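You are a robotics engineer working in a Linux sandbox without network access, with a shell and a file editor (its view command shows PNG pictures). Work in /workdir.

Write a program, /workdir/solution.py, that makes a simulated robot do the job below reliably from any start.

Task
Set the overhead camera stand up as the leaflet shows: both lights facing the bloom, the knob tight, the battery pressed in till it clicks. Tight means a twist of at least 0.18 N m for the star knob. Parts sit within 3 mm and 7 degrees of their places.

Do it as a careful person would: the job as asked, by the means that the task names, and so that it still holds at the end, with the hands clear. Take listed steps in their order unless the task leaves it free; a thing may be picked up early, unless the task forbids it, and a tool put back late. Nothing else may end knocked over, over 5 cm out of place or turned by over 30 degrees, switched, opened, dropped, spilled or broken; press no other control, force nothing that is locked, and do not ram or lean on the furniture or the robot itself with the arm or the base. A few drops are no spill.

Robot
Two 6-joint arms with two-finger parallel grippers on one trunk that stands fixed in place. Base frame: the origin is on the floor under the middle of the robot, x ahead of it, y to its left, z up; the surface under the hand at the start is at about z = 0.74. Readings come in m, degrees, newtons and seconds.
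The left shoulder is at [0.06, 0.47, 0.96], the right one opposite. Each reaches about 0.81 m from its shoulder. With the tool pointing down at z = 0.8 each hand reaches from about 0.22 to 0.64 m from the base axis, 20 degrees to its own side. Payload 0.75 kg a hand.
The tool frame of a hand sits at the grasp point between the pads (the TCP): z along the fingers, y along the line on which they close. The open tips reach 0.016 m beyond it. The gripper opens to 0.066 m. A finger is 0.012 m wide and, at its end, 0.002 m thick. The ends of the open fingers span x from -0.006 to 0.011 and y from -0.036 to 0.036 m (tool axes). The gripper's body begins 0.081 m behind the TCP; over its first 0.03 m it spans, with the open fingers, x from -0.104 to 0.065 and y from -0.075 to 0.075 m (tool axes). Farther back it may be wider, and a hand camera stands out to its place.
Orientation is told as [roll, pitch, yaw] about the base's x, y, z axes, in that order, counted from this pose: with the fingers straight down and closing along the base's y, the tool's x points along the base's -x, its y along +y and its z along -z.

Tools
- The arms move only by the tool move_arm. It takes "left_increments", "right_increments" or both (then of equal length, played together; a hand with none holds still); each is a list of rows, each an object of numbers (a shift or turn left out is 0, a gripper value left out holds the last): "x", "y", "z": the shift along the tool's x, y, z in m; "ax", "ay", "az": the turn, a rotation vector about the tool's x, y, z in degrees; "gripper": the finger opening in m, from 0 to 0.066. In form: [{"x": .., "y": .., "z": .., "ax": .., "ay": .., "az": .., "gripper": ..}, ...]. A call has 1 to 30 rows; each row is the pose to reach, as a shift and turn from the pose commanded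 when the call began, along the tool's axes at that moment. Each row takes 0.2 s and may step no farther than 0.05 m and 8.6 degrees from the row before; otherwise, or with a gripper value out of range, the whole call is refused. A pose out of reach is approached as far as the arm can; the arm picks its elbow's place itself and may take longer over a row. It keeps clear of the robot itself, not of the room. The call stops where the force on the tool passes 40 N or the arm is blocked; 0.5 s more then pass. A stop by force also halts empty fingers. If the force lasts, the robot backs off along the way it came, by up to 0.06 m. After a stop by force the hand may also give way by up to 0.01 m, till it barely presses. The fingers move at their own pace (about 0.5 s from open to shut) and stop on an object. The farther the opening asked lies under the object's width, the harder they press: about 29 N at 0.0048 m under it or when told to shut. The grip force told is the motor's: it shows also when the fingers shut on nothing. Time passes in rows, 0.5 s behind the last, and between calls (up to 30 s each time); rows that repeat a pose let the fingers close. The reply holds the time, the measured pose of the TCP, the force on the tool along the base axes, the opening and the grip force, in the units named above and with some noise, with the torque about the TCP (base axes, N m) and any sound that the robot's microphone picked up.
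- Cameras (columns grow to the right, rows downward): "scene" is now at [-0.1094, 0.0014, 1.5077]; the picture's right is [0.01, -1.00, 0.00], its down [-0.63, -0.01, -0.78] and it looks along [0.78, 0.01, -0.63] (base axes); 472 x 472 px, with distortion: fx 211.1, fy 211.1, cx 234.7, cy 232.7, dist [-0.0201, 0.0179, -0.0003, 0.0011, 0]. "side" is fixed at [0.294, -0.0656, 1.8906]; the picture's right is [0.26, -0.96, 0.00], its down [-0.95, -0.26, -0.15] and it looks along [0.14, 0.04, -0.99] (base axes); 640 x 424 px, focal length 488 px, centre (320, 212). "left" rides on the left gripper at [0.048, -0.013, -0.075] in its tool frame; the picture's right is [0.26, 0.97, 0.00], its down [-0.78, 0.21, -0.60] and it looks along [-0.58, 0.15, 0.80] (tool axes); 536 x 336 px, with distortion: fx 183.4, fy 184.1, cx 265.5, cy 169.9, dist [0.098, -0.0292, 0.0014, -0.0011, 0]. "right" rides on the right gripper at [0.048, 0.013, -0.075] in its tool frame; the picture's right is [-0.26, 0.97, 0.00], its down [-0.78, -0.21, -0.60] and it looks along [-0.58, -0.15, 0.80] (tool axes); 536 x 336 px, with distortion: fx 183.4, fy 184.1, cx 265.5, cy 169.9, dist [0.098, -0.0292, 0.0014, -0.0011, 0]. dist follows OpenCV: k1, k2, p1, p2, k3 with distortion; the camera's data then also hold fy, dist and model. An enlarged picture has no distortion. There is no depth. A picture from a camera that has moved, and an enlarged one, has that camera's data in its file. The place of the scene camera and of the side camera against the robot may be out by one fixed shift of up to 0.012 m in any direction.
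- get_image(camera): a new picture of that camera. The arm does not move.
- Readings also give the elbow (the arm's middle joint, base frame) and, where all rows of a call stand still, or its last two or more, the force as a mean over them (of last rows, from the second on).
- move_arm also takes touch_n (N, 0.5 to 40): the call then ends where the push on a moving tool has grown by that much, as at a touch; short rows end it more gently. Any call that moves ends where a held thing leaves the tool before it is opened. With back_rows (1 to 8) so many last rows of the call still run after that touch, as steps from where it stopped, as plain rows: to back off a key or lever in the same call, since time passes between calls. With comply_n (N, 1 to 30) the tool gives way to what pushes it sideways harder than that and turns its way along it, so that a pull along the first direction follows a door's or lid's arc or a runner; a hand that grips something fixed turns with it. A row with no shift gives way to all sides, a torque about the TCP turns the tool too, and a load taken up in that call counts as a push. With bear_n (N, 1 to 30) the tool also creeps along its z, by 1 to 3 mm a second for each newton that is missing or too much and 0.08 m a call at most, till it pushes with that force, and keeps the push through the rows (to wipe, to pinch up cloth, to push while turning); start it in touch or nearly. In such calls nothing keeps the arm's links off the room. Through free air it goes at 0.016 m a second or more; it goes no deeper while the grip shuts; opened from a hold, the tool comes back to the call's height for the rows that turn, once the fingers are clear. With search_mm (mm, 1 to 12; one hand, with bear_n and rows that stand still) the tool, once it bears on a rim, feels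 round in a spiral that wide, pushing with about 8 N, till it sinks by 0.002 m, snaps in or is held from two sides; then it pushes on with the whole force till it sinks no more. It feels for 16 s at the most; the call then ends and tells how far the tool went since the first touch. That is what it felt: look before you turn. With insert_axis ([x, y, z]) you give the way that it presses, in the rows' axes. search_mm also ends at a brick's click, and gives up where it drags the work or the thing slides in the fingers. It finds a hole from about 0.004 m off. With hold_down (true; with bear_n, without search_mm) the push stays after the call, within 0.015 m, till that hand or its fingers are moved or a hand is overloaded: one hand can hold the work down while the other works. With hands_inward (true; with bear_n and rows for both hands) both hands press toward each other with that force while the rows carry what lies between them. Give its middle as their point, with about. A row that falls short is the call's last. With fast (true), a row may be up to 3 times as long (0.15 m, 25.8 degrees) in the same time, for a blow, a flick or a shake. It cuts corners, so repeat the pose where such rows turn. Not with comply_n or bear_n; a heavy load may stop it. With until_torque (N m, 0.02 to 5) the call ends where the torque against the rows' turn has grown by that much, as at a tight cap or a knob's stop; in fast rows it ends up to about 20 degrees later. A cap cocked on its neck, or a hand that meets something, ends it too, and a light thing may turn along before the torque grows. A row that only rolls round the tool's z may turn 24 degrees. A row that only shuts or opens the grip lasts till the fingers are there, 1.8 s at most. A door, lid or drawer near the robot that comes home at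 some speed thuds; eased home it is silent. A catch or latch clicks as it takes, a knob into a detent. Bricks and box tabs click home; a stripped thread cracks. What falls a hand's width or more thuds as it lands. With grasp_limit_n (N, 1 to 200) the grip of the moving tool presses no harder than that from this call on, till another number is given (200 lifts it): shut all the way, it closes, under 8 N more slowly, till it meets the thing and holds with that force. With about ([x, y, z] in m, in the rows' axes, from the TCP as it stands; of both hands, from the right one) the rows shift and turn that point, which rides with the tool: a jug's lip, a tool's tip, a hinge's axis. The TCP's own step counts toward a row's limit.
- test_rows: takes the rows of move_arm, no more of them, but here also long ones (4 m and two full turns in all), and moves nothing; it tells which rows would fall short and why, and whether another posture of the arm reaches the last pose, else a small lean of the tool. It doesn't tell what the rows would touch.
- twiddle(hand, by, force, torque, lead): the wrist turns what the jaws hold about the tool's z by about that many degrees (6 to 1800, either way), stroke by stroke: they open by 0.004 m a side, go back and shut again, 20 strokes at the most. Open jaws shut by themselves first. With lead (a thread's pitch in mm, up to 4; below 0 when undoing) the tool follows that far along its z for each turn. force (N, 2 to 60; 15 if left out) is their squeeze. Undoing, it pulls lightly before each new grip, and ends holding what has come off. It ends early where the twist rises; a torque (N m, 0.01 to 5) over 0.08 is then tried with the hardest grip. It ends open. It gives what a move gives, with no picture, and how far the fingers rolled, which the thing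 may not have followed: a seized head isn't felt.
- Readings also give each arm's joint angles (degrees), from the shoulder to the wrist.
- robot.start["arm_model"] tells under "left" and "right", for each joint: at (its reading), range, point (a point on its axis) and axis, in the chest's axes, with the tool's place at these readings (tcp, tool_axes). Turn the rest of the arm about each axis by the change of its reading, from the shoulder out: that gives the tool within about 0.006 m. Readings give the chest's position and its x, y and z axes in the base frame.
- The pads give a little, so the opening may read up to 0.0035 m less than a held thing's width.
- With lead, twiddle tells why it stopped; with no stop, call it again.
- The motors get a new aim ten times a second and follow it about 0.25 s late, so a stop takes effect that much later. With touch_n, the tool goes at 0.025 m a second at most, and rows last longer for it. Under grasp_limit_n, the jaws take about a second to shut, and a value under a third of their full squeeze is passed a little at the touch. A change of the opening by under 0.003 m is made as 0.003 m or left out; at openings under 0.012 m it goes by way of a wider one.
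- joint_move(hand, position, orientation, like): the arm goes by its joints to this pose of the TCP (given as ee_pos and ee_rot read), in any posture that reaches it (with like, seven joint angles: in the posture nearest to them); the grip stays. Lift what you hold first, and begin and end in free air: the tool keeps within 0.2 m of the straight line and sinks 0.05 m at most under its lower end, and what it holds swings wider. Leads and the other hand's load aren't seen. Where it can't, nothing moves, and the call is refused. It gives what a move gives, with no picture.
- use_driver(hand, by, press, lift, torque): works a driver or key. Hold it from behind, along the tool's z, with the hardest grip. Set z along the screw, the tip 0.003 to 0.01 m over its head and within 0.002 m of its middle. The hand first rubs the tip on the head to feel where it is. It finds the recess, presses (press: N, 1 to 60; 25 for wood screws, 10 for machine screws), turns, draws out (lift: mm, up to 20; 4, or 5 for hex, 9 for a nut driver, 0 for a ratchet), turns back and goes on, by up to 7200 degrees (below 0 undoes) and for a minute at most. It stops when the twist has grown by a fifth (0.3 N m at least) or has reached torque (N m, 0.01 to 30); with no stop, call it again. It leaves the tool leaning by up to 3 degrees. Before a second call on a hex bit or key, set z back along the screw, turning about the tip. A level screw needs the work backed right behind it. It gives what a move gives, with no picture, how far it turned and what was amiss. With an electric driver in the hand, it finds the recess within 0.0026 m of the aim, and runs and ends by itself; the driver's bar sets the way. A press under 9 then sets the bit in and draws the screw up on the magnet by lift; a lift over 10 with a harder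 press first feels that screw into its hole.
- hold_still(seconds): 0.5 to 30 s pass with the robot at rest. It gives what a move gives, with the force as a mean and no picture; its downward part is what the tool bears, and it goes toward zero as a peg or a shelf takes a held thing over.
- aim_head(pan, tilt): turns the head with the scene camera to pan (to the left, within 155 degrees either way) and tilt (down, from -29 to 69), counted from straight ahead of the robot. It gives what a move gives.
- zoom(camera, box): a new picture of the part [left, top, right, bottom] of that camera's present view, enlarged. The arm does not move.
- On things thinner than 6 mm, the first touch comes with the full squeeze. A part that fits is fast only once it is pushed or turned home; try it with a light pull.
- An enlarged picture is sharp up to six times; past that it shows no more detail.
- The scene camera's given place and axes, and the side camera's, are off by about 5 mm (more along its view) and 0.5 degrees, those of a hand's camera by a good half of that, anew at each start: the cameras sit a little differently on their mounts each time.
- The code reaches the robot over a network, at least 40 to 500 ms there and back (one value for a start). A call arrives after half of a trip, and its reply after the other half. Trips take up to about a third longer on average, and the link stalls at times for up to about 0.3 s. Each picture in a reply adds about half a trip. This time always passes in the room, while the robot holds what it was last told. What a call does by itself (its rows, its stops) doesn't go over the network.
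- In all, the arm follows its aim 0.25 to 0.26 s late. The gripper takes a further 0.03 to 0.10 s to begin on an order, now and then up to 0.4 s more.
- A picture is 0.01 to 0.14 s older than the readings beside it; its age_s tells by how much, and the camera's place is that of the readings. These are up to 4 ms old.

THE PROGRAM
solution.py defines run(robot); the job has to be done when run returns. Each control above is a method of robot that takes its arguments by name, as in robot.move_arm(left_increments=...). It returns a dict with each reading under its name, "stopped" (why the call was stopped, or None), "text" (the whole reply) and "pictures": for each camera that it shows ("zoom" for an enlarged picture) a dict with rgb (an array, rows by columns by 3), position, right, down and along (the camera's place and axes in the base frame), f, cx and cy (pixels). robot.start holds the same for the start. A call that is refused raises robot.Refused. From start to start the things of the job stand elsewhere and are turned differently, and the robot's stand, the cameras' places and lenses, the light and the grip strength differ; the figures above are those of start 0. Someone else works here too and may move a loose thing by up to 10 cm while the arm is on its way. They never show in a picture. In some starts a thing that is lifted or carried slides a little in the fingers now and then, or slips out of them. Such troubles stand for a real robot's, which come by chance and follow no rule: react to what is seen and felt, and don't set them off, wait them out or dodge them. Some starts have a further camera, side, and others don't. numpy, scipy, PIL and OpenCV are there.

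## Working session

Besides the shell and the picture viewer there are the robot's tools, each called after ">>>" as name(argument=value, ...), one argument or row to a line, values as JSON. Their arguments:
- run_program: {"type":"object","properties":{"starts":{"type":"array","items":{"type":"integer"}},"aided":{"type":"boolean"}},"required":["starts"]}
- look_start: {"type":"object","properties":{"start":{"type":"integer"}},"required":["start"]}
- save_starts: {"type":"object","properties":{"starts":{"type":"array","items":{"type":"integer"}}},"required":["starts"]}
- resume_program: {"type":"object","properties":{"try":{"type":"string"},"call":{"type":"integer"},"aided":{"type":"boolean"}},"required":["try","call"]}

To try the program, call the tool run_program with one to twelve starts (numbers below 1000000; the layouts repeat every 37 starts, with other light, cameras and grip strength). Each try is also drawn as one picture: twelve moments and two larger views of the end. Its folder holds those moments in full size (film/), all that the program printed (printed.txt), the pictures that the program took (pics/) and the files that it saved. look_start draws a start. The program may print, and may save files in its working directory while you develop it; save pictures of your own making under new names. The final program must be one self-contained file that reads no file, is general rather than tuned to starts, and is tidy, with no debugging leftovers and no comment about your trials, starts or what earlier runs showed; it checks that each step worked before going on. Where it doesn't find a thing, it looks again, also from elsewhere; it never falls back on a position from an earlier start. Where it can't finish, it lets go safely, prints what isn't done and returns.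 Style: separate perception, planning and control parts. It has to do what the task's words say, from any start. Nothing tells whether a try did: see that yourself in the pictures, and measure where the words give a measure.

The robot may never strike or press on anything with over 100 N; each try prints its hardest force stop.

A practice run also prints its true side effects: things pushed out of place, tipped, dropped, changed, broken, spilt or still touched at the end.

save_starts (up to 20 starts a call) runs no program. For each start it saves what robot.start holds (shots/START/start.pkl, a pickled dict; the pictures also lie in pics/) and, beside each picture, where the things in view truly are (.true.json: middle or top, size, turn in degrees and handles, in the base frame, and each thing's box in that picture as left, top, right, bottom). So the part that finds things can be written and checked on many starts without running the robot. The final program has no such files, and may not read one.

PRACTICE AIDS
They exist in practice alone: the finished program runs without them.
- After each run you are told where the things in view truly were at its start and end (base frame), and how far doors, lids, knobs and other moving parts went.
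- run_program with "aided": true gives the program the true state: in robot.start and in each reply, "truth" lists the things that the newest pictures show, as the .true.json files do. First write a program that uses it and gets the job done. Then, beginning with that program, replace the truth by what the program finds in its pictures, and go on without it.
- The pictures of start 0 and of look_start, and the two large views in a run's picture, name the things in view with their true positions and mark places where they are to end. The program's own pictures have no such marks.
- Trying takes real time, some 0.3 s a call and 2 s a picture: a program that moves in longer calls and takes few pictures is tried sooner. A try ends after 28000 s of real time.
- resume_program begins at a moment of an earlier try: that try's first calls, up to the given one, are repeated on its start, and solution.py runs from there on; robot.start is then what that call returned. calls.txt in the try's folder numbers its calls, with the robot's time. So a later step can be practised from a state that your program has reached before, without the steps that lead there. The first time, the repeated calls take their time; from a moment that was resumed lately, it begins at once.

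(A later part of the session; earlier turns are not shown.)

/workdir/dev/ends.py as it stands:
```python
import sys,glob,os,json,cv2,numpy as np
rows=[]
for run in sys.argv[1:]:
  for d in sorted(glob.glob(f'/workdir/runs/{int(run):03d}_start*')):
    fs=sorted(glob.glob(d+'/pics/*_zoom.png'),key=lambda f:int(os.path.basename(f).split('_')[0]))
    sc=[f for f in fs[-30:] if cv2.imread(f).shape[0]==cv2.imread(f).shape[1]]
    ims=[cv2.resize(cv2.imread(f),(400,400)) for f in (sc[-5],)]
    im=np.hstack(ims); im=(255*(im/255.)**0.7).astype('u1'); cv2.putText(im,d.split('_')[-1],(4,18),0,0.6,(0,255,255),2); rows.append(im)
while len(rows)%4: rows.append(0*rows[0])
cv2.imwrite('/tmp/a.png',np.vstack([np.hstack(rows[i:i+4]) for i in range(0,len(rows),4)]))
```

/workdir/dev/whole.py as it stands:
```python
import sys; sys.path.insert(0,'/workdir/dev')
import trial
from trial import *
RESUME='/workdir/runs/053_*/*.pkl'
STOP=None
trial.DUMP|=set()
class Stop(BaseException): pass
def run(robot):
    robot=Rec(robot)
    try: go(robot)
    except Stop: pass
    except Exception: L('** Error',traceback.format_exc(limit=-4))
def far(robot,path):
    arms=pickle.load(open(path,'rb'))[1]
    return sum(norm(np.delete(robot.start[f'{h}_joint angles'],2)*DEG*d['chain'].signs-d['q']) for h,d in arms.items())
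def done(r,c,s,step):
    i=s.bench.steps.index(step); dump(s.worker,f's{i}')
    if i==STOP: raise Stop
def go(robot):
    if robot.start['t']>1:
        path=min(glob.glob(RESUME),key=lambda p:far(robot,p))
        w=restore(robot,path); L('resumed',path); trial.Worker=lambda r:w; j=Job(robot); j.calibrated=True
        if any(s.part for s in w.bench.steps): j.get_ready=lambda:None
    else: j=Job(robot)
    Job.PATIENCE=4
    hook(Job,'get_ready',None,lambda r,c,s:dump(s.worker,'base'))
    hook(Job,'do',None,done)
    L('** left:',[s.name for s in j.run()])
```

View /tmp/a.png

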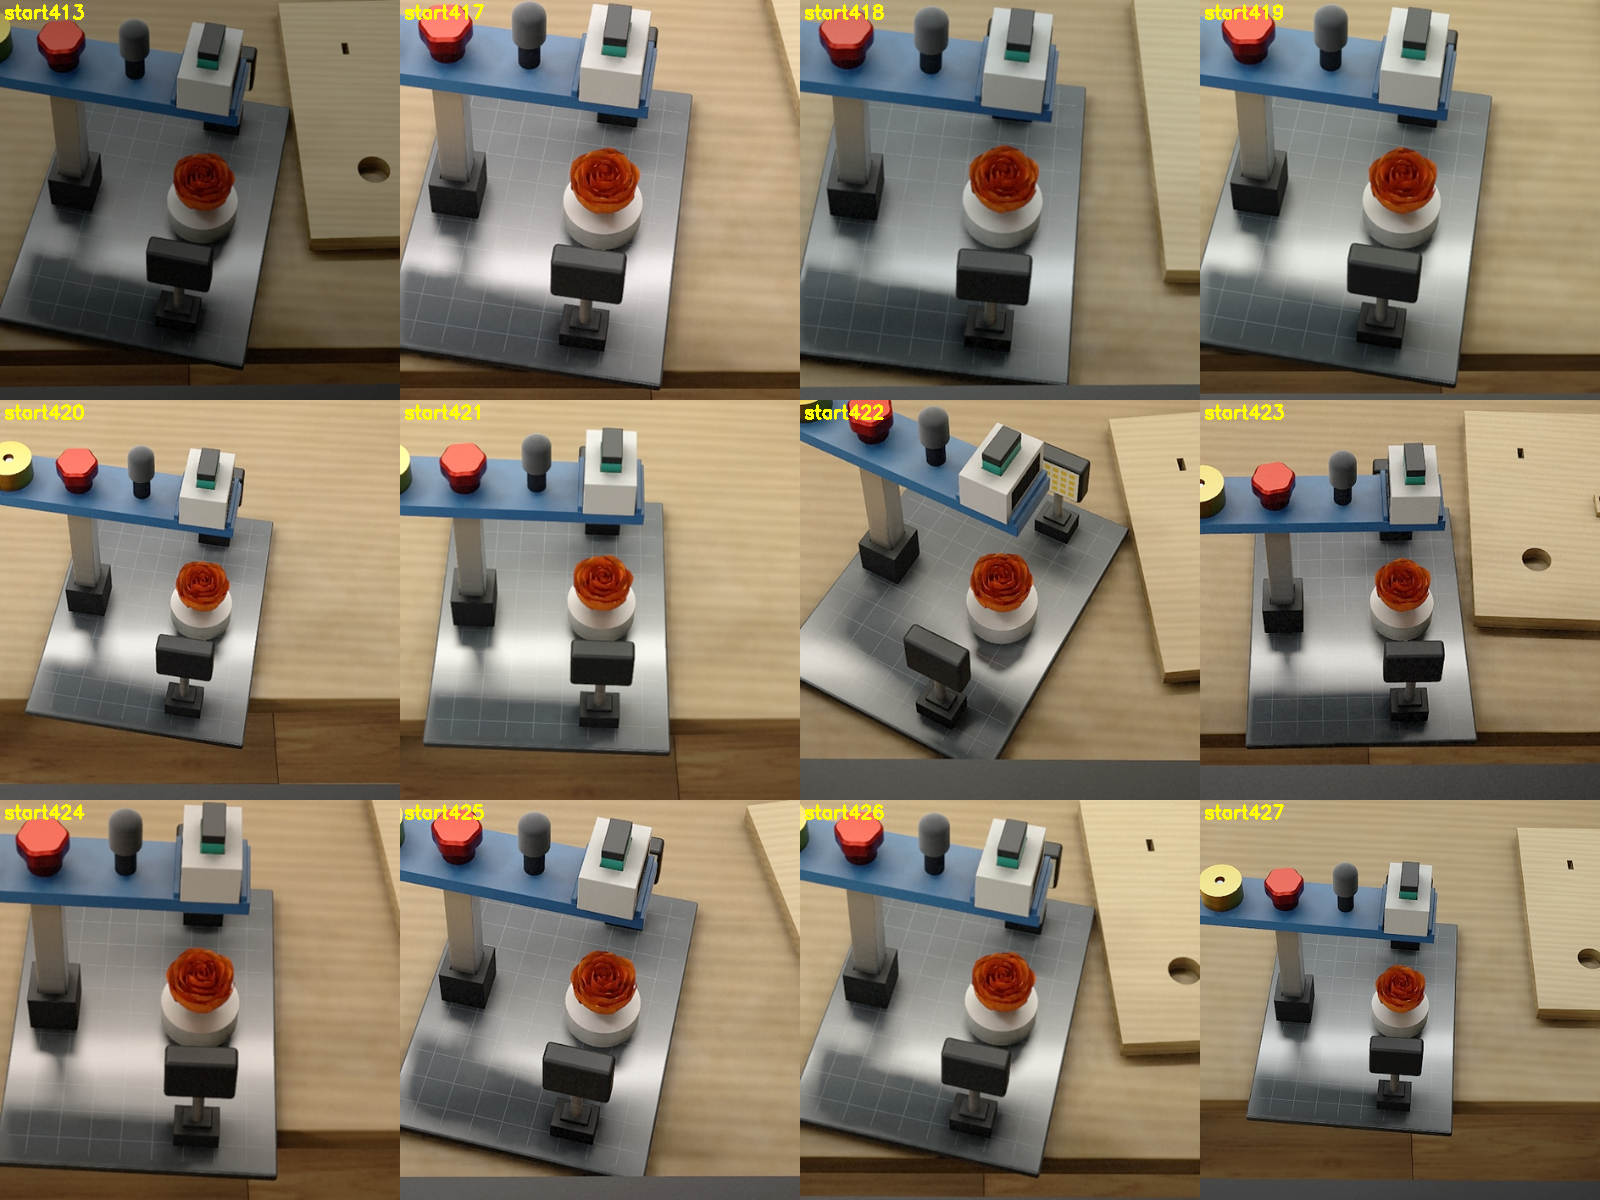

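View /workdir/runs/088_start427/film.png

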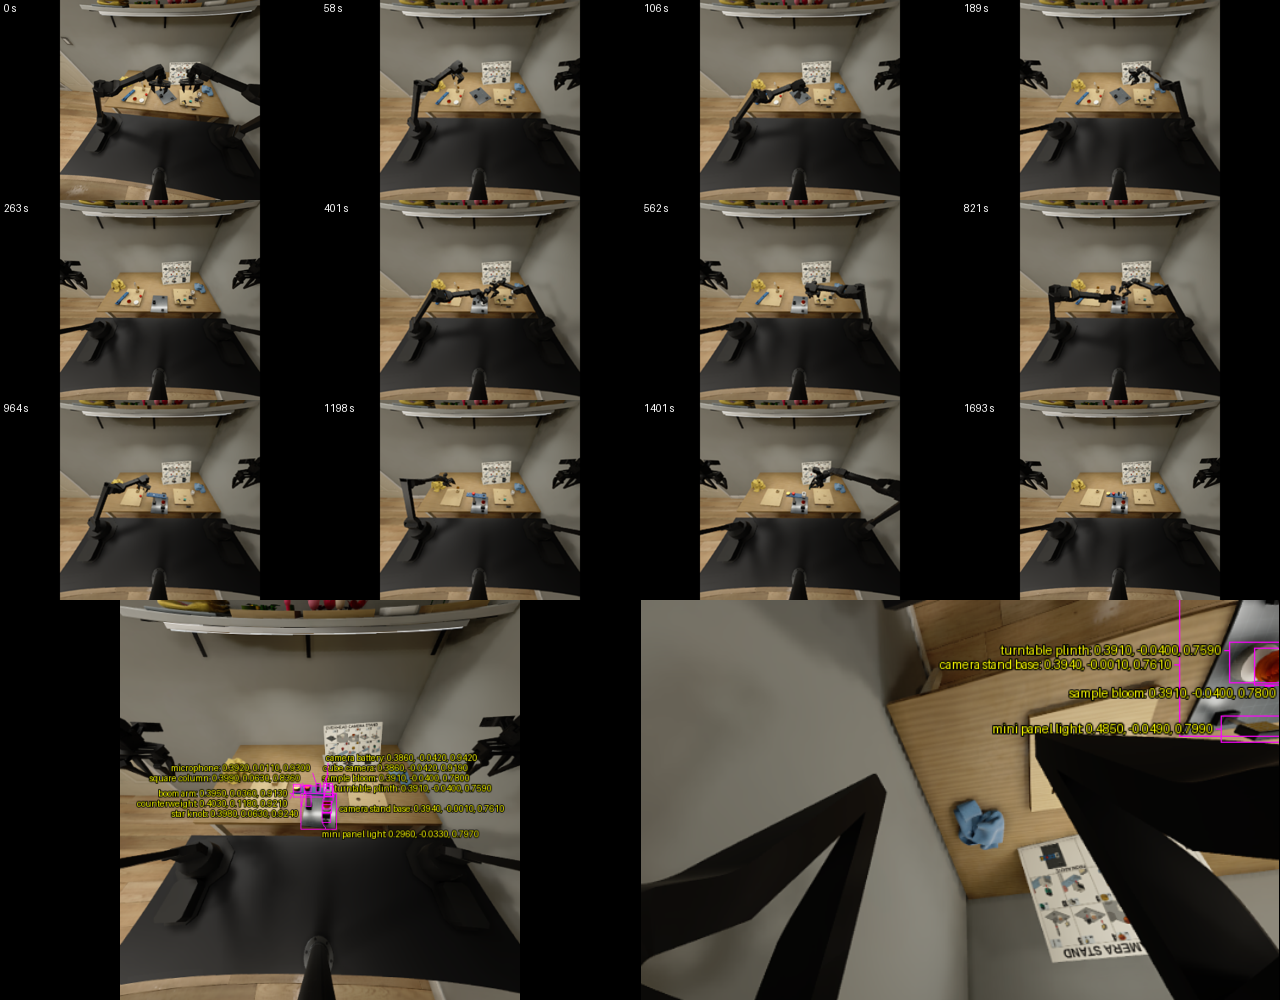

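```bash
cd /workdir && grep -n "def right_column" -A75 solution.py; grep -n "def measure_boom" -A40 solution.py; tail -25 runs/088_start427/calls.txt | cut -c1-200; echo; tail -25 runs/088_start418/calls.txt | cut -c1-200
```

```text
2728:    def right_column(self):
2729-        """The push on the battery leans the column over in its socket, and tightening the knob twists it. Light, slanting presses
2730-        on the counterweight stand it up again, till the boom is seen to be straight over the base."""
2731-        step = self.bench.step('counterweight')
2732-        for _ in range(5):
2733-            self.park()
2734-            misses = self.eyes.measure_boom()
2735-            if norm(misses, axis=1).max() < 1.8 * MM:
2736-                return
2737-            slant = np.clip(3 - 0.6 * misses[0, 0] / MM, 0, 6)
2738-            step.part.pose = step.target
2739-            arm, tool = self.touch(step, step.part)
2740-            arm.push(moved(tool, -5 * MM * EZ), FINGERTIP, -7 * EZ - slant * step.target[:3, 0], stir=False)
2741-            arm.relax()
2742-            arm.straight(moved(arm.pose, 5 * MM * EZ), pace=0.3 * MM, learn=False)
2743-            self.let_go(arm, 0)
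2744-            step.part.pose = step.target
2745-
2746-    def seated(self, step, views):
2747-        return self.eyes.measure_joint(step, step.part, views) and step.seats(step.part.pose)
2748-
2749-    def inspect(self, step):
2750-        """Looks at a part on the stand from three sides, and says whether it is in its place."""
2751-        views = [self.eyes.joint_views(step, step.part, [camera], span=0.13)[0] for camera in self.sides(step.part, 3, 0.45)]
2752-        views[0].doubt = 0
2753-        return self.seated(step, views)
2754-
2755-    def screw(self, step):
2756-        """Turns the knob down stroke by stroke, and then tightens it."""
2757-        arm, knob, tip, opening = self.nearest_arm(step.part.middle), step.part, FINGERTIP * EZ, 0.052
2758-        height = np.clip(step.miss(knob.pose)[2], 0, 7 * MM)
2759-
2760-        def tool(above):
2761-            """The tool on the knob's axis, rolled as it is now."""
2762-            axes = swing(arm.pose[:3, 2], -step.target[:3, 2]) @ arm.pose[:3, :3]
2763-            return frame(axes, apply(step.target, (above + 15 * MM) * EZ) - axes @ tip)
2764-
2765-        self.park(arm.partner)
2766-        arm.get_set(opening)
2767-        self.go(arm, tool(height + 0.03))
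2768-        arm.roll(-60 * DEG * int((arm.q[5] + 170 * DEG) / (60 * DEG)), 23 * DEG)
2769-        for _ in range(14):
2770-            arm.straight(tool(height), pace=3 * MM)
2771-            arm.settle(tool(height), tip, 0.8 * MM, 3)
2772-            arm.grip(0, 12)
2773-            if arm.gap < 0.026:
2774-                break
2775-            stopped = arm.roll(min(300 * DEG, 150 * DEG - arm.q[5]), 15 * DEG, until_torque=0.12)
2776-            if stopped and height < 2.5 * MM and self.tighten(arm):
2777-                self.let_go(arm, opening)
2778-                return
2779-            height = max(height - 0.85 * MM, 0)
2780-            arm.grip(opening)
2781-            arm.roll(-60 * DEG * int((arm.q[5] + 170 * DEG) / (60 * DEG)), 23 * DEG)
2782-        self.let_go(arm, opening)
2783-        raise Setback('the knob does not get tight')
2784-
2785-    @staticmethod
2786-    def tighten(arm):
2787-        arm.grip(0)
2788-        for _ in range(14):
2789-            arm.roll(1.5 * DEG, 0.6 * DEG)
2790-            if abs(arm.torque @ arm.pose[:3, 2]) > 0.36:
2791-                return True
2792-        return False
2793-
2794-    # ---- sliding the base
2795-
2796-    def drag_base(self, arm, grip, goal):
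2797-        """Drags the base by a socket, pulling that upward to take some weight off the table."""
2798-        base = self.bench['base']
2799-        self.take_hold(arm, base, grip, grip.width + 16 * MM)
2800-        tools = drag_path(base.pose, goal, grip, 22)[0]
2801-        arm.straight(moved(tools[1], 18 * MM * EZ), pace=3 * MM, learn=False)
2802-        arm.trace(moved(tools[2:], 18 * MM * EZ), learn=False)
2803-        arm.straight(goal @ grip.tool, pace=3 * MM, learn=False)
2403:    def measure_boom(self):
2404-        """How far the boom's camera end and its other end are from their places over the base, along the axes of that."""
2405-        base, boom = self.bench['base'], self.bench['boom']
2406-        view = self.look('scene', (base.middle + boom.middle) / 2, 0.32, doubt=3)
2407-        socket, place = apply(base.pose, SOCKET), self.bench.step('column').place @ self.bench.step('boom').place
2408-        entry, trials = guess(Thing('boom', base.pose @ place), 0.4 * MM, 1.5 * DEG, socket), []
2409-        for turn in np.array([0 * EX, EX, -2 * EZ, EX - 2 * EZ]) * DEG:
2410-            start = frame(rot(base.pose[:3, :3] @ turn), socket) @ moved(entry.pose, -socket)
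2411-            guesses = [replace(entry, pose=start), guess(base, 0.1 * MM, 0.05 * DEG)]
2412-            trials.append(fit_edges([view], guesses, self.bench.bodies([boom, base]), (6, 4, 2.5, 1.5)))
2413-        fit, footing = max(trials, key=lambda fits: fits[0].support + fits[1].support)
2414-        return apply(inv(footing.pose) @ fit.pose, BOOM_ENDS) - apply(place, BOOM_ENDS)
2415-
2416-
2417-# ======================================================================================================================
2418-# Control: the things a pair of hands can do
2419-# ======================================================================================================================
2420-
2421-class Worker:
2422-    """Looks, picks, puts down, fits, screws, presses and slides. A skill that goes wrong raises a Setback."""
2423-
2424-    def __init__(self, robot):
2425-        self.arms = {hand: Arm(robot, hand) for hand in HANDS}
2426-        self.arms['left'].partner, self.arms['right'].partner = self.arms['right'], self.arms['left']
2427-        self.bench = Bench()
2428-        self.room = Room(self.bench, self.arms)
2429-        self.eyes = Eyes(robot, self.arms, self.bench)
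2430-
2431-    # ---- getting about and looking
2432-
2433-    def go(self, arm, goal):
2434-        """Takes an arm to joint angles, or its tool to a pose, by a free route."""
2435-        q = goal if goal.ndim == 1 else arm.chain.solve(goal, 5 * DEG)
2436-        if q is None:
2437-            raise Setback(f'the {arm.hand} hand cannot reach its goal')
2438-        route, partner = self.room.route(arm, q), arm.partner
2439-        if route is None and not partner.load and (retreat := self.room.route(partner, partner.rest)) is not None:
2440-            partner.glide(retreat)
2441-            route = self.room.route(arm, q)
2442-        if route is None:
2443-            raise Setback(f'the {arm.hand} arm finds no free way')
801 1627.6 s move_arm
802 1627.8 s zoom
803 1635.0 s move_arm
804 1637.5 s move_arm
805 1637.8 s zoom
806 1644.5 s move_arm
807 1644.8 s zoom
808 1645.3 s zoom
809 1650.5 s move_arm
810 1654.5 s move_arm
811 1654.8 s zoom
812 1661.8 s move_arm
813 1662.0 s zoom
814 1669.1 s move_arm
815 1670.9 s move_arm
816 1671.1 s zoom
817 1671.8 s zoom
818 1674.9 s move_arm
819 1675.2 s zoom
820 1682.3 s move_arm
821 1683.5 s move_arm
822 1683.7 s zoom
823 1687.7 s move_arm
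824 1688.0 s zoom
825 1692.7 s move_arm

881 1579.2 s zoom
882 1579.4 s zoom
883 1584.4 s move_arm
884 1584.4 s zoom
885 1591.4 s move_arm
886 1595.7 s move_arm
887 1595.8 s zoom
888 1602.6 s move_arm
889 1609.1 s move_arm
890 1613.5 s move_arm
891 1613.6 s zoom
892 1613.8 s zoom
893 1614.0 s zoom
894 1620.9 s move_arm
895 1622.0 s move_arm
896 1626.3 s move_arm
897 1626.3 s zoom
898 1633.1 s move_arm
899 1634.2 s move_arm
900 1634.3 s zoom
901 1641.1 s move_arm
902 1642.8 s move_arm
903 1642.9 s zoom
904 1643.2 s zoom
905 1648.1 s move_arm
```

>>> run_program(
  starts=[428,429,430,431,432,433],
)

```text
start 428: the program ran to its end; ended at 2136 s after 1123 calls; force stops 0; side effects: none; picture: runs/089_start428/film.png
truly, at the start (base frame, m): camera stand base middle [0.566, -0.016, 0.762], turned -64.0 degrees; turntable plinth middle [0.411, 0.221, 0.768], turned -83.0 degrees; sample bloom middle [0.402, 0.305, 0.769], turned -83.0 degrees; mini panel light middle [0.451, -0.316, 0.766], turned 95.0 degrees; mini panel light middle [0.55, -0.524, 0.748], turned 49.0 degrees; square column middle [0.586, 0.276, 0.845], turned -83.0 degrees; boom arm middle [0.49, 0.386, 0.772], turned -83.0 degrees; counterweight middle [0.587, 0.216, 0.768], turned 92.0 degrees; cube camera middle [0.367, -0.268, 0.765], turned -2.0 degrees; microphone middle [0.353, -0.334, 0.75], turned -161.0 degrees; star knob middle [0.462, 0.441, 0.753], turned -160.0 degrees; camera battery middle [0.466, -0.378, 0.765], turned 2.0 degrees; stand parts board middle [0.502, 0.307, 0.764], turned -83.0 degrees; camera gear board middle [0.515, -0.33, 0.753], turned -88.0 degrees
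truly, at the end (base frame, m): camera stand base middle [0.392, -0.006, 0.762], turned -9.0 degrees; turntable plinth middle [0.386, -0.045, 0.76], turned -148.0 degrees; sample bloom middle [0.386, -0.044, 0.781], turned -160.0 degrees; mini panel light middle [0.292, -0.03, 0.799], turned -9.0 degrees; mini panel light middle [0.479, -0.06, 0.799], turned 171.0 degrees; square column middle [0.401, 0.058, 0.837], turned -9.0 degrees; boom arm middle [0.396, 0.031, 0.914], turned -11.0 degrees; counterweight middle [0.412, 0.113, 0.922], turned 148.0 degrees; cube camera middle [0.382, -0.046, 0.92], turned -10.0 degrees; microphone middle [0.391, 0.006, 0.931], turned 163.0 degrees; star knob middle [0.401, 0.058, 0.925], turned -57.0 degrees; camera battery middle [0.382, -0.046, 0.943], turned 170.0 degrees
Setback: the right arm stopped in row 22 (right hand): the held thing left the tool; the commanded pose is now the measured one.
Setback: there is no room to put the counterweight down.
Setback: there is no room to put the counterweight down.
Setback: there is no room to put the counterweight down.
The stand is set up.

start 429: the program ran to its end; ended at 1769 s after 903 calls; force stops 0; side effects: none; picture: runs/089_start429/film.png
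truly, at the start (base frame, m): camera stand base middle [0.505, -0.02, 0.762], turned 3.0 degrees; turntable plinth middle [0.349, 0.22, 0.768], turned -96.0 degrees; sample bloom middle [0.358, 0.304, 0.769], turned -96.0 degrees; mini panel light middle [0.525, -0.29, 0.791], turned -90.0 degrees; mini panel light middle [0.523, -0.493, 0.748], turned -156.0 degrees; square column middle [0.532, 0.234, 0.845], turned -96.0 degrees; boom arm middle [0.439, 0.404, 0.772], turned 60.0 degrees; counterweight middle [0.599, 0.169, 0.759], turned -48.0 degrees; cube camera middle [0.424, -0.514, 0.763], turned -100.0 degrees; microphone middle [0.336, -0.49, 0.75], turned -102.0 degrees; star knob middle [0.418, 0.299, 0.771], turned 101.0 degrees; camera battery middle [0.279, -0.295, 0.747], turned 19.0 degrees; camera gear board middle [0.455, -0.35, 0.753], turned -90.0 degrees; stand parts board middle [0.457, 0.283, 0.764], turned -96.0 degrees
truly, at the end (base frame, m): camera stand base middle [0.365, -0.014, 0.762], turned -9.0 degrees; turntable plinth middle [0.358, -0.053, 0.76], turned -168.0 degrees; sample bloom middle [0.358, -0.052, 0.781], turned 141.0 degrees; mini panel light middle [0.452, -0.069, 0.799], turned 171.0 degrees; mini panel light middle [0.264, -0.039, 0.799], turned -10.0 degrees; square column middle [0.375, 0.05, 0.837], turned -8.0 degrees; boom arm middle [0.37, 0.022, 0.914], turned -10.0 degrees; counterweight middle [0.385, 0.105, 0.922], turned -164.0 degrees; cube camera middle [0.357, -0.053, 0.92], turned -10.0 degrees; microphone middle [0.366, -0.002, 0.931], turned 86.0 degrees; star knob middle [0.375, 0.049, 0.925], turned -178.0 degrees; camera battery middle [0.357, -0.054, 0.943], turned -10.0 degrees
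The stand is set up.

start 430: the program ran to its end; ended at 1705 s after 944 calls; force stops 0; side effects: none; picture: runs/089_start430/film.png
truly, at the start (base frame, m): camera stand base middle [0.474, -0.018, 0.762], turned 15.0 degrees; turntable plinth middle [0.305, 0.215, 0.768], turned -90.0 degrees; sample bloom middle [0.305, 0.3, 0.769], turned -90.0 degrees; mini panel light middle [0.412, -0.489, 0.756], turned 90.0 degrees; mini panel light middle [0.563, -0.443, 0.748], turned -102.0 degrees; square column middle [0.485, 0.25, 0.845], turned -90.0 degrees; boom arm middle [0.464, 0.415, 0.771], turned -1.0 degrees; counterweight middle [0.406, 0.205, 0.768], turned -122.0 degrees; cube camera middle [0.334, -0.285, 0.767], turned -90.0 degrees; microphone middle [0.262, -0.509, 0.75], turned 178.0 degrees; star knob middle [0.318, 0.433, 0.755], turned -177.0 degrees; camera battery middle [0.406, -0.403, 0.765], turned 72.0 degrees; camera gear board middle [0.4, -0.339, 0.753], turned -90.0 degrees; camera stand leaflet middle [0.754, -0.333, 0.873], turned -96.0 degrees; stand parts board middle [0.405, 0.29, 0.764], turned -90.0 degrees; blue linen napkin middle [0.577, -0.61, 0.76], its own corners [[0.564, -0.612, 0.741], [0.505, -0.666, 0.741], [0.594, -0.642, 0.787], [0.693, -0.587, 0.741]], 16% lying open
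truly, at the end (base frame, m): camera stand base middle [0.36, -0.004, 0.762], turned -20.0 degrees; turntable plinth middle [0.347, -0.041, 0.76], turned -177.0 degrees; sample bloom middle [0.347, -0.041, 0.781], turned -6.0 degrees; mini panel light middle [0.436, -0.074, 0.799], turned 161.0 degrees; mini panel light middle [0.257, -0.009, 0.799], turned -20.0 degrees; square column middle [0.382, 0.057, 0.837], turned -110.0 degrees; boom arm middle [0.373, 0.03, 0.914], turned -20.0 degrees; counterweight middle [0.401, 0.109, 0.922], turned -118.0 degrees; cube camera middle [0.348, -0.042, 0.92], turned -20.0 degrees; microphone middle [0.364, 0.007, 0.931], turned 42.0 degrees; star knob middle [0.382, 0.056, 0.925], turned -131.0 degrees; camera battery middle [0.347, -0.042, 0.943], turned 161.0 degrees
The stand is set up.

start 431: the program ran to its end; ended at 1717 s after 941 calls; force stops 0; side effects: none; picture: runs/089_start431/film.png
truly, at the start (base frame, m): camera stand base middle [0.471, 0.0, 0.762], turned 53.0 degrees; turntable plinth middle [0.305, 0.265, 0.768], turned -90.0 degrees; sample bloom middle [0.305, 0.35, 0.769], turned -90.0 degrees; mini panel light middle [0.289, -0.564, 0.787], turned 166.0 degrees; mini panel light middle [0.481, -0.466, 0.748], turned 6.0 degrees; square column middle [0.485, 0.3, 0.845], turned -90.0 degrees; boom arm middle [0.329, 0.458, 0.772], turned -64.0 degrees; counterweight middle [0.39, 0.311, 0.768], turned 137.0 degrees; cube camera middle [0.376, -0.47, 0.763], turned 92.0 degrees; microphone middle [0.33, -0.37, 0.777], turned -90.0 degrees; star knob middle [0.542, 0.253, 0.771], turned -80.0 degrees; camera battery middle [0.46, -0.334, 0.765], turned -3.0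 degrees; camera gear board middle [0.405, -0.3, 0.753], turned -90.0 degrees; camera stand leaflet middle [0.775, -0.216, 0.873], turned -89.0 degrees
truly, at the end (base frame, m): camera stand base middle [0.352, 0.016, 0.762], turned -29.0 degrees; turntable plinth middle [0.333, -0.019, 0.76], turned -51.0 degrees; sample bloom middle [0.333, -0.019, 0.781], turned -28.0 degrees; mini panel light middle [0.25, 0.028, 0.799], turned -29.0 degrees; mini panel light middle [0.416, -0.065, 0.799], turned 151.0 degrees; square column middle [0.384, 0.073, 0.837], turned -119.0 degrees; boom arm middle [0.37, 0.049, 0.914], turned -30.0 degrees; counterweight middle [0.411, 0.121, 0.922], turned 112.0 degrees; cube camera middle [0.331, -0.019, 0.92], turned 150.0 degrees; microphone middle [0.357, 0.027, 0.931], turned -165.0 degrees; star knob middle [0.383, 0.072, 0.925], turned 41.0 degrees; camera battery middle [0.331, -0.019, 0.943], turned 150.0 degrees
Setback: the left arm stopped in row 7 (left hand): the held thing left the tool; the commanded pose is now the measured one.
The stand is set up.

start 432: the program ran to its end; ended at 1931 s after 1073 calls; force stops 0; side effects: none; picture: runs/089_start432/film.png
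truly, at the start (base frame, m): camera stand base middle [0.515, 0.086, 0.762], turned -169.0 degrees; turntable plinth middle [0.36, 0.366, 0.768], turned -88.0 degrees; sample bloom middle [0.357, 0.451, 0.769], turned -88.0 degrees; mini panel light middle [0.389, -0.413, 0.748], turned -175.0 degrees; mini panel light middle [0.525, -0.542, 0.751], turned 173.0 degrees; square column middle [0.539, 0.406, 0.845], turned -88.0 degrees; boom arm middle [0.409, 0.579, 0.768], turned -114.0 degrees; counterweight middle [0.626, 0.367, 0.757], turned 91.0 degrees; cube camera middle [0.309, -0.334, 0.765], turned 47.0 degrees; microphone middle [0.396, -0.389, 0.753], turned -57.0 degrees; star knob middle [0.455, 0.463, 0.771], turned -55.0 degrees; camera battery middle [0.48, -0.249, 0.765], turned -140.0 degrees; camera gear board middle [0.455, -0.25, 0.753], turned -90.0 degrees
truly, at the end (base frame, m): camera stand base middle [0.364, -0.01, 0.762], turned -10.0 degrees; turntable plinth middle [0.357, -0.049, 0.76], turned 106.0 degrees; sample bloom middle [0.356, -0.049, 0.781], turned 109.0 degrees; mini panel light middle [0.45, -0.067, 0.799], turned 170.0 degrees; mini panel light middle [0.263, -0.033, 0.799], turned -10.0 degrees; square column middle [0.375, 0.053, 0.837], turned 170.0 degrees; boom arm middle [0.37, 0.026, 0.914], turned -10.0 degrees; counterweight middle [0.384, 0.108, 0.922], turned 85.0 degrees; cube camera middle [0.355, -0.05, 0.92], turned 169.0 degrees; microphone middle [0.365, 0.001, 0.931], turned -16.0 degrees; star knob middle [0.374, 0.052, 0.925], turned 0.0 degrees; camera battery middle [0.355, -0.05, 0.943], turned 169.0 degrees
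Setback: the base is not where it was.
Setback: the right arm stopped in row 13 (right hand): the held thing left the tool; the commanded pose is now the measured one.
The stand is set up.

start 433: the program ran to its end; ended at 1838 s after 975 calls; force stops 0; side effects: none; picture: runs/089_start433/film.png
truly, at the start (base frame, m): camera stand base middle [0.497, -0.082, 0.762], turned -167.0 degrees; turntable plinth middle [0.359, 0.22, 0.768], turned -89.0 degrees; sample bloom middle [0.357, 0.305, 0.769], turned -89.0 degrees; mini panel light middle [0.566, -0.283, 0.791], turned -90.0 degrees; mini panel light middle [0.445, -0.458, 0.766], turned 94.0 degrees; square column middle [0.538, 0.259, 0.845], turned -89.0 degrees; boom arm middle [0.436, 0.426, 0.77], turned 71.0 degrees; counterweight middle [0.425, 0.201, 0.768], turned 2.0 degrees; cube camera middle [0.351, -0.311, 0.765], turned 35.0 degrees; microphone middle [0.311, -0.505, 0.75], turned 121.0 degrees; star knob middle [0.432, 0.252, 0.771], turned 174.0 degrees; camera battery middle [0.609, -0.395, 0.765], turned 73.0 degrees; camera gear board middle [0.497, -0.344, 0.753], turned -90.0 degrees; stand parts board middle [0.457, 0.297, 0.764], turned -89.0 degrees
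truly, at the end (base frame, m): camera stand base middle [0.358, -0.02, 0.762], turned -6.0 degrees; turntable plinth middle [0.354, -0.059, 0.76], turned -168.0 degrees; sample bloom middle [0.354, -0.059, 0.781], turned 146.0 degrees; mini panel light middle [0.448, -0.07, 0.799], turned 174.0 degrees; mini panel light middle [0.259, -0.049, 0.799], turned -6.0 degrees; square column middle [0.365, 0.045, 0.837], turned -6.0 degrees; boom arm middle [0.362, 0.017, 0.914], turned -7.0 degrees; counterweight middle [0.371, 0.101, 0.922], turned 6.0 degrees; cube camera middle [0.352, -0.059, 0.921], turned -6.0 degrees; microphone middle [0.358, -0.007, 0.931], turned 62.0 degrees; star knob middle [0.365, 0.044, 0.925], turned -117.0 degrees; camera battery middle [0.352, -0.059, 0.943], turned 174.0 degrees
Setback: the microphone or its place does not show.
The stand is set up.
```

```bash
cd /workdir && python3 - <<'EOF'
src=open('/tmp/fin/u8.py').read()
add='''428:"392 -6 762 -9;386 -45 760 -148;386 -44 781 -160;479 -60 799 171;292 -30 799 -9;401 58 837 -9;396 31 914 -11;412 113 922 148;382 -46 920 -10;391 6 931 163;401 58 925 -57;382 -46 943 170",
429:"365 -14 762 -9;358 -53 760 -168;358 -52 781 141;452 -69 799 171;264 -39 799 -10;375 50 837 -8;370 22 914 -10;385 105 922 -164;357 -53 920 -10;366 -2 931 86;375 49 925 -178;357 -54 943 -10",
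430:"360 -4 762 -20;347 -41 760 -177;347 -41 781 -6;436 -74 799 161;257 -9 799 -20;382 57 837 -110;373 30 914 -20;401 109 922 -118;348 -42 920 -20;364 7 931 42;382 56 925 -131;347 -42 943 161",
431:"352 16 762 -29;333 -19 760 -51;333 -19 781 -28;416 -65 799 151;250 28 799 -29;384 73 837 -119;370 49 914 -30;411 121 922 112;331 -19 920 150;357 27 931 -165;383 72 925 41;331 -19 943 150",
432:"364 -10 762 -10;357 -49 760 106;356 -49 781 109;450 -67 799 170;263 -33 799 -10;375 53 837 170;370 26 914 -10;384 108 922 85;355 -50 920 169;365 1 931 -16;374 52 925 0;355 -50 943 169",
433:"358 -20 762 -6;354 -59 760 -168;354 -59 781 146;448 -70 799 174;259 -49 799 -6;365 45 837 -6;362 17 914 -7;371 101 922 6;352 -59 921 -6;358 -7 931 62;365 44 925 -117;352 -59 943 174",
}
N='''
open('/tmp/fin/u9.py','w').write(src.replace('}\nN=',add,1))
EOF
python3 /tmp/fin/u9.py; python3 dev/ends.py 89; grep -n "right_column" -B12 -A12 solution.py | sed -n 30,90p; grep -n "BOOM_ENDS\s*=\|^SOCKET" solution.py; grep -n "    def push" -A40 solution.py; grep -n "    def touch" -A32 solution.py; cat dev/lean3.py | head -70
```

```text
413 | on its carrier: lightN 1.5 | from base: camera 1.7 | yaw: lightF 1.0 | lights [np.float64(1.0), np.float64(0.0)] | battery 23.0 | base z 762.0
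417 | on its carrier: camera 1.7 | from base: battery 3.0 | yaw: boom 1.0 | lights [np.float64(0.0), np.float64(0.0)] | battery 22.0 | base z 762.0
418 | on its carrier: camera 2.1 | from base: camera 4.0 | yaw: lightN 1.0 | lights [np.float64(0.0), np.float64(1.0)] | battery 23.0 | base z 762.0
419 | on its carrier: lightF 1.3 | from base: mic 2.2 | yaw: lightN 1.0 | lights [np.float64(0.0), np.float64(-1.0)] | battery 23.0 | base z 762.0
420 | on its carrier: camera 1.9 | from base: camera 2.4 | yaw: lightF 0.0 | lights [np.float64(0.0), np.float64(0.0)] | battery 23.0 | base z 762.0
421 | on its carrier: column 1.7 | from base: mic 2.9 | yaw: lightF 0.0 | lights [np.float64(0.0), np.float64(0.0)] | battery 23.0 | base z 761.0
422 | on its carrier: bloom 1.0 | from base: bloom 1.3 | yaw: battery 1.0 | lights [np.float64(0.0), np.float64(0.0)] | battery 22.0 | base z 762.0
423 | on its carrier: camera 1.8 | from base: camera 2.2 | yaw: column 1.0 | lights [np.float64(0.0), np.float64(0.0)] | battery 23.0 | base z 762.0
424 | on its carrier: knob 1.4 | from base: mic 2.7 | yaw: lightF 0.0 | lights [np.float64(0.0), np.float64(0.0)] | battery 23.0 | base z 761.0
425 | on its carrier: camera 1.3 | from base: battery 1.7 | yaw: camera 1.0 | lights [np.float64(0.0), np.float64(0.0)] | battery 22.0 | base z 762.0
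426 | on its carrier: mic 1.1 | from base: mic 1.3 | yaw: lightF 1.0 | lights [np.float64(1.0), np.float64(0.0)] | battery 22.0 | base z 762.0
427 | on its carrier: boom 1.7 | from base: camera 4.8 | yaw: lightN 1.0 | lights [np.float64(0.0), np.float64(1.0)] | battery 23.0 | base z 761.0
428 | on its carrier: camera 1.6 | from base: camera 3.9 | yaw: boom 2.0 | lights [np.float64(0.0), np.float64(0.0)] | battery 23.0 | base z 762.0
429 | on its carrier: camera 1.7 | from base: camera 2.1 | yaw: lightN 1.0 | lights [np.float64(0.0), np.float64(-1.0)] | battery 23.0 | base z 762.0
430 | on its carrier: camera 2.0 | from base: camera 2.0 | yaw: lightF 1.0 | lights [np.float64(1.0), np.float64(0.0)] | battery 23.0 | base z 762.0
431 | on its carrier: knob 1.4 | from base: camera 1.9 | yaw: boom 1.0 | lights [np.float64(0.0), np.float64(0.0)] | battery 23.0 | base z 762.0
432 | on its carrier: camera 1.9 | from base: knob 2.4 | yaw: camera 1.0 | lights [np.float64(0.0), np.float64(0.0)] | battery 23.0 | base z 762.0
433 | on its carrier: weight 1.6 | from base: battery 2.2 | yaw: boom 1.0 | lights [np.float64(0.0), np.float64(0.0)] | battery 22.0 | base z 762.0
2817-    def __init__(self, robot):
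2818-        self.worker = Worker(robot)
2819-        self.arms, self.bench, self.room, self.eyes = self.worker.arms, self.worker.bench, self.worker.room, self.worker.eyes
2820-        self.calibrated = False
2821-        self.failed_grips = {part: [] for part in self.bench.parts}
2822-
2823-    def run(self):
2824-        """Does as much as can be done, clears the hands, and gives the steps that are left."""
2825-        if self.persist(self.get_ready) and self.assemble():
2826:            self.persist(self.worker.right_column)
2827-            if self.persist(self.review):
2828-                self.assemble()
2829-        self.persist(self.finish)
2830-        return [step for step in self.bench.steps if not step.done]
2831-
2832-    def assemble(self):
2833-        return all(step.done or self.persist(self.do, step) for step in self.bench.steps)
2834-
2835-    def persist(self, task, *arguments):
2836-        for attempt in range(self.PATIENCE):
2837-            try:
2838-                if attempt:
559:SOCKETS = with_sockets(Shape()).finish(200)
560:SOCKET, BOOM_HOLE, TENON = np.array([0, 65, 25]) * MM, np.array([0, 27.5, 6]) * MM, 156 * MM    # middles, in base, boom and column
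561:BOOM_ENDS = np.array([[0, -77.5, 30], [0, 83.5, 22]]) * MM    # the middles of camera and counterweight, in the boom
2212:    def push(self, pose, point, force, stir=True):
2213-        """Presses toward a pose with a force through a point that rides with the tool. Each joint is commanded as far beyond
2214-        its place as its stiffness asks, so the tool does not tilt. The light joints may stir it round meanwhile."""
2215-        q = self.chain.solve(pose, 8 * DEG)
2216-        if q is None:
2217-            raise Setback(f'the {self.hand} hand cannot reach its goal')
2218-        torques, lags = self.chain.jacobian(q).T @ np.r_[force, np.cross(pose[:3, :3] @ point, force)], self._lags(q)
2219-        aim = q + torques / STIFFNESS - lags.mean(0) + np.diff(lags, axis=0)[0] / 2 * np.clip(torques / 0.5, -1, 1)
2220-        swirl = [np.array([0.5 * np.cos(turn), 0, 0, 0.8 * np.cos(turn), 0.6 * np.sin(turn), 0]) * DEG * np.sin(turn / 6)
2221-                 for turn in np.arange(1, 24 * stir) * np.pi / 4]
2222-        self._send([self.aim + (aim - self.aim) * share for share in (0.25, 0.5, 0.75)] + [aim + step for step in swirl] + [aim] * 2)
2223-
2224:    def push_till_click(self, pose, point, way):
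2225-        """Presses toward a pose, ever harder, till something clicks."""
2226-        for force in range(6, 25, 3):
2227-            if not self.clicked:
2228-                self.push(pose, point, force * way, stir=force > 16)
2229-
2230-    def get_set(self, opening):
2231-        """Sets the opening that the empty fingers are to take on during the next move."""
2232-        if self.load:
2233-            raise Setback(f'the {self.hand} hand is not free')
2234-        self.opening = opening
2235-
2236-    def grip(self, opening, limit=200):
2237-        """Opens or shuts the fingers, pressing with the limit at most."""
2238-        self.opening = float(np.clip(opening, 0, OPEN))
2239-        options = {} if limit == self.grip_limit else {'grasp_limit_n': limit}
2240-        self.grip_limit = limit
2241-        self._send([self.aim] * (3 if limit == 200 else 8), **options)
2242-
2243-
2244-# ======================================================================================================================
2245-# Perception: taking pictures, and keeping the bench up to date with them
2246-# ======================================================================================================================
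2247-
2248-class Eyes:
2249-    """The head's camera and the two on the hands."""
2250-
2251-    ZOOM = 6
2252-
2253-    def __init__(self, robot, arms, bench):
2254-        self.robot, self.arms, self.bench = robot, arms, bench
2255-        self.lenses = {hand: View.of(robot.start['pictures'][hand]) for hand in HANDS}
2256-        self.scene_error = np.zeros(6)
2257-        self.woods = {camera: [] for camera in (*HANDS, 'scene')}    # the tones of wood as each camera has shown it
2258-
2259-    def aim_head(self, pan=0):
2260-        self.robot.aim_head(pan=pan, tilt=50)
2261-        self.lenses['scene'] = View.of(self.robot.get_image(camera='scene')['pictures']['scene'])
2262-
2263-    def _lens(self, camera):
2264-        lens, arm = copy.copy(self.lenses[camera]), self.arms.get(camera)
--
2691:    def push_home(arm, step, home, foot):
2692-        """Pushes a held part that has entered as far as it goes. One that is screwed is also given its first turn."""
2693-        kind, down = step.kind, -step.target[:3, 2]
2694-        height = 6 * MM * kind.screwed
2695-        tool = moved(home, -height * down)
2696-        arm.straight(moved(tool, 1 * MM * down), pace=2 * MM, learn=False)
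2697-        if kind.clicks:
2698-            arm.push_till_click(tool, foot, down)
2699-            return
2700-        for share in (0.6, 1.2):
2701-            if step.miss(step.part.pose)[2] > height + 0.5 * MM:
2702-                arm.push(tool, foot, share * kind.push * down)
2703-        if kind.screwed:
2704-            arm.push(tool, foot, 3 * down, stir=False)
2705-            arm.roll(160 * DEG - arm.q[5], 15 * DEG)
2706-
2707-    def touch(self, step, mark):
2708-        """Lays the shut fingertips on top of a fitted part, watching a mark on the way; gives the arm and its tool's pose."""
2709-        up, top = step.target[:3, 2], apply(inv(mark.pose) @ step.target, step.kind.shape.high[2] * EZ)
2710-        arm, tool = plan_touch(self.room, step.part, apply(mark.pose, top) + 10 * MM * up, -8 * MM * up)
2711-        self.approach(arm, mark, inv(mark.pose) @ tool, 0)
2712-        tool, arm.clicked = moved(arm.pose, apply(mark.pose, top) - apply(arm.pose, FINGERTIP)), False
2713-        arm.straight(tool, pace=2 * MM, learn=False)
2714-        return arm, tool
2715-
2716-    def press(self, step):
2717-        """Presses a part that sits on its catch with the fingertips, till it clicks or is seen to be home."""
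2718-        part, down = step.part, -step.target[:3, 2]
2719-        arm, tool = self.touch(step, step.parent)
2720-        arm.push_till_click(tool, FINGERTIP, down)
2721-        self.let_go(arm, 0)
2722-        part.pose = step.target
2723-        if not arm.clicked:
2724-            part.pose = moved(part.pose, -3 * MM * down)
2725-            if not (self.inspect(step) and step.miss(part.pose)[2] < 1.5 * MM):
2726-                raise Setback(f'the {part.name} does not click home')
2727-
2728-    def right_column(self):
2729-        """The push on the battery leans the column over in its socket, and tightening the knob twists it. Light, slanting presses
2730-        on the counterweight stand it up again, till the boom is seen to be straight over the base."""
2731-        step = self.bench.step('counterweight')
2707:    def touch(self, step, mark):
2708-        """Lays the shut fingertips on top of a fitted part, watching a mark on the way; gives the arm and its tool's pose."""
2709-        up, top = step.target[:3, 2], apply(inv(mark.pose) @ step.target, step.kind.shape.high[2] * EZ)
2710-        arm, tool = plan_touch(self.room, step.part, apply(mark.pose, top) + 10 * MM * up, -8 * MM * up)
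2711-        self.approach(arm, mark, inv(mark.pose) @ tool, 0)
2712-        tool, arm.clicked = moved(arm.pose, apply(mark.pose, top) - apply(arm.pose, FINGERTIP)), False
2713-        arm.straight(tool, pace=2 * MM, learn=False)
2714-        return arm, tool
2715-
2716-    def press(self, step):
2717-        """Presses a part that sits on its catch with the fingertips, till it clicks or is seen to be home."""
2718-        part, down = step.part, -step.target[:3, 2]
2719-        arm, tool = self.touch(step, step.parent)
2720-        arm.push_till_click(tool, FINGERTIP, down)
2721-        self.let_go(arm, 0)
2722-        part.pose = step.target
2723-        if not arm.clicked:
2724-            part.pose = moved(part.pose, -3 * MM * down)
2725-            if not (self.inspect(step) and step.miss(part.pose)[2] < 1.5 * MM):
2726-                raise Setback(f'the {part.name} does not click home')
2727-
2728-    def right_column(self):
2729-        """The push on the battery leans the column over in its socket, and tightening the knob twists it. Light, slanting presses
2730-        on the counterweight stand it up again, till the boom is seen to be straight over the base."""
2731-        step = self.bench.step('counterweight')
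2732-        for _ in range(5):
2733-            self.park()
2734-            misses = self.eyes.measure_boom()
2735-            if norm(misses, axis=1).max() < 1.8 * MM:
2736-                return
2737-            slant = np.clip(3 - 0.6 * misses[0, 0] / MM, 0, 6)
2738-            step.part.pose = step.target
2739-            arm, tool = self.touch(step, step.part)
exec(open('/workdir/dev/whole.py').read())
NOM=dict(knob=(0,65,163),counterweight=(0,121,160),camera=(0,-40,159),battery=(0,-40,182))
def true_offs():
    T={n:np.array(v[0][0]['centre'])*1e3 for n,v in G.truth.items()}
    l=sorted([np.array(t['centre'])*1e3 for t,_ in G.truth['light']],key=lambda p:p[0])
    if len(l)==2: G.ex=unit(l[1]-l[0])
    ex=G.ex; ey=unit(np.cross(EZ,ex)); R=np.c_[ex,ey,np.cross(ex,ey)]
    return {n:(T[n]-T['base'])@R-v for n,v in NOM.items()}
def sight(w,tag):
    boom,base=w.bench['boom'],w.bench['base']; mid=(boom.middle+base.middle)/2
    views=[w.eyes.look(c,mid,0.3,3) for c in w.sides(boom,2,0.8)]
    w.park(); views.append(w.eyes.look('scene',mid,0.32,3))
    w.eyes.robot.get_image(camera='scene')
    os.makedirs('m',exist_ok=True); pickle.dump((views,w.bench,G.truth,tag),open(f'm/{G.n:04d}.pkl','wb'))
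    a=w.eyes.measure_boom(views); b=w.eyes.measure_boom(views[-1:]); t=true_offs()
    L('** lean',tag,'all',*(a*1e3),'scene',*(b*1e3),'true',t['camera'],t['battery'],t['counterweight'],t['knob'])
    return a
def nudge(w,side,down):
    step=w.bench.step('counterweight'); step.part.pose=step.target
    arm,tool=w.touch(step,step.part)
    arm.push(moved(tool,-5*MM*EZ),FINGERTIP,-down*EZ-side*step.target[:3,0],stir=False)
    arm.relax(); arm.straight(moved(arm.pose,5*MM*EZ),pace=0.3*MM,learn=False); w.let_go(arm,0); step.part.pose=step.target
def relean(w):
    step=w.bench.step('battery'); step.part.pose=step.target; keep=step.parent.pose
    arm,tool=w.touch(step,step.parent); arm.push(moved(tool,-2*MM*EZ),FINGERTIP,-12*EZ-3*w.bench['base'].pose[:3,0],stir=False); w.let_go(arm,0); w.bench.shift(step.parent,keep)
def rc(w):
    for rnd in range(3):
        try:
            if rnd: relean(w)
            off=sight(w,f'r{rnd} start')
            for i in range(4):
                side=float(np.clip(3-0.6*off[0,0]/MM,0,6)); down=(9,12,7)[rnd]
                nudge(w,side,down); off=sight(w,f'r{rnd} s{side:.1f} d{down}')
                if norm(off,axis=1).max()<1.5*MM: break
        except Setback as e: L('** Setback',e)
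    w.park(); raise Stop
Worker.right_column=rc
```

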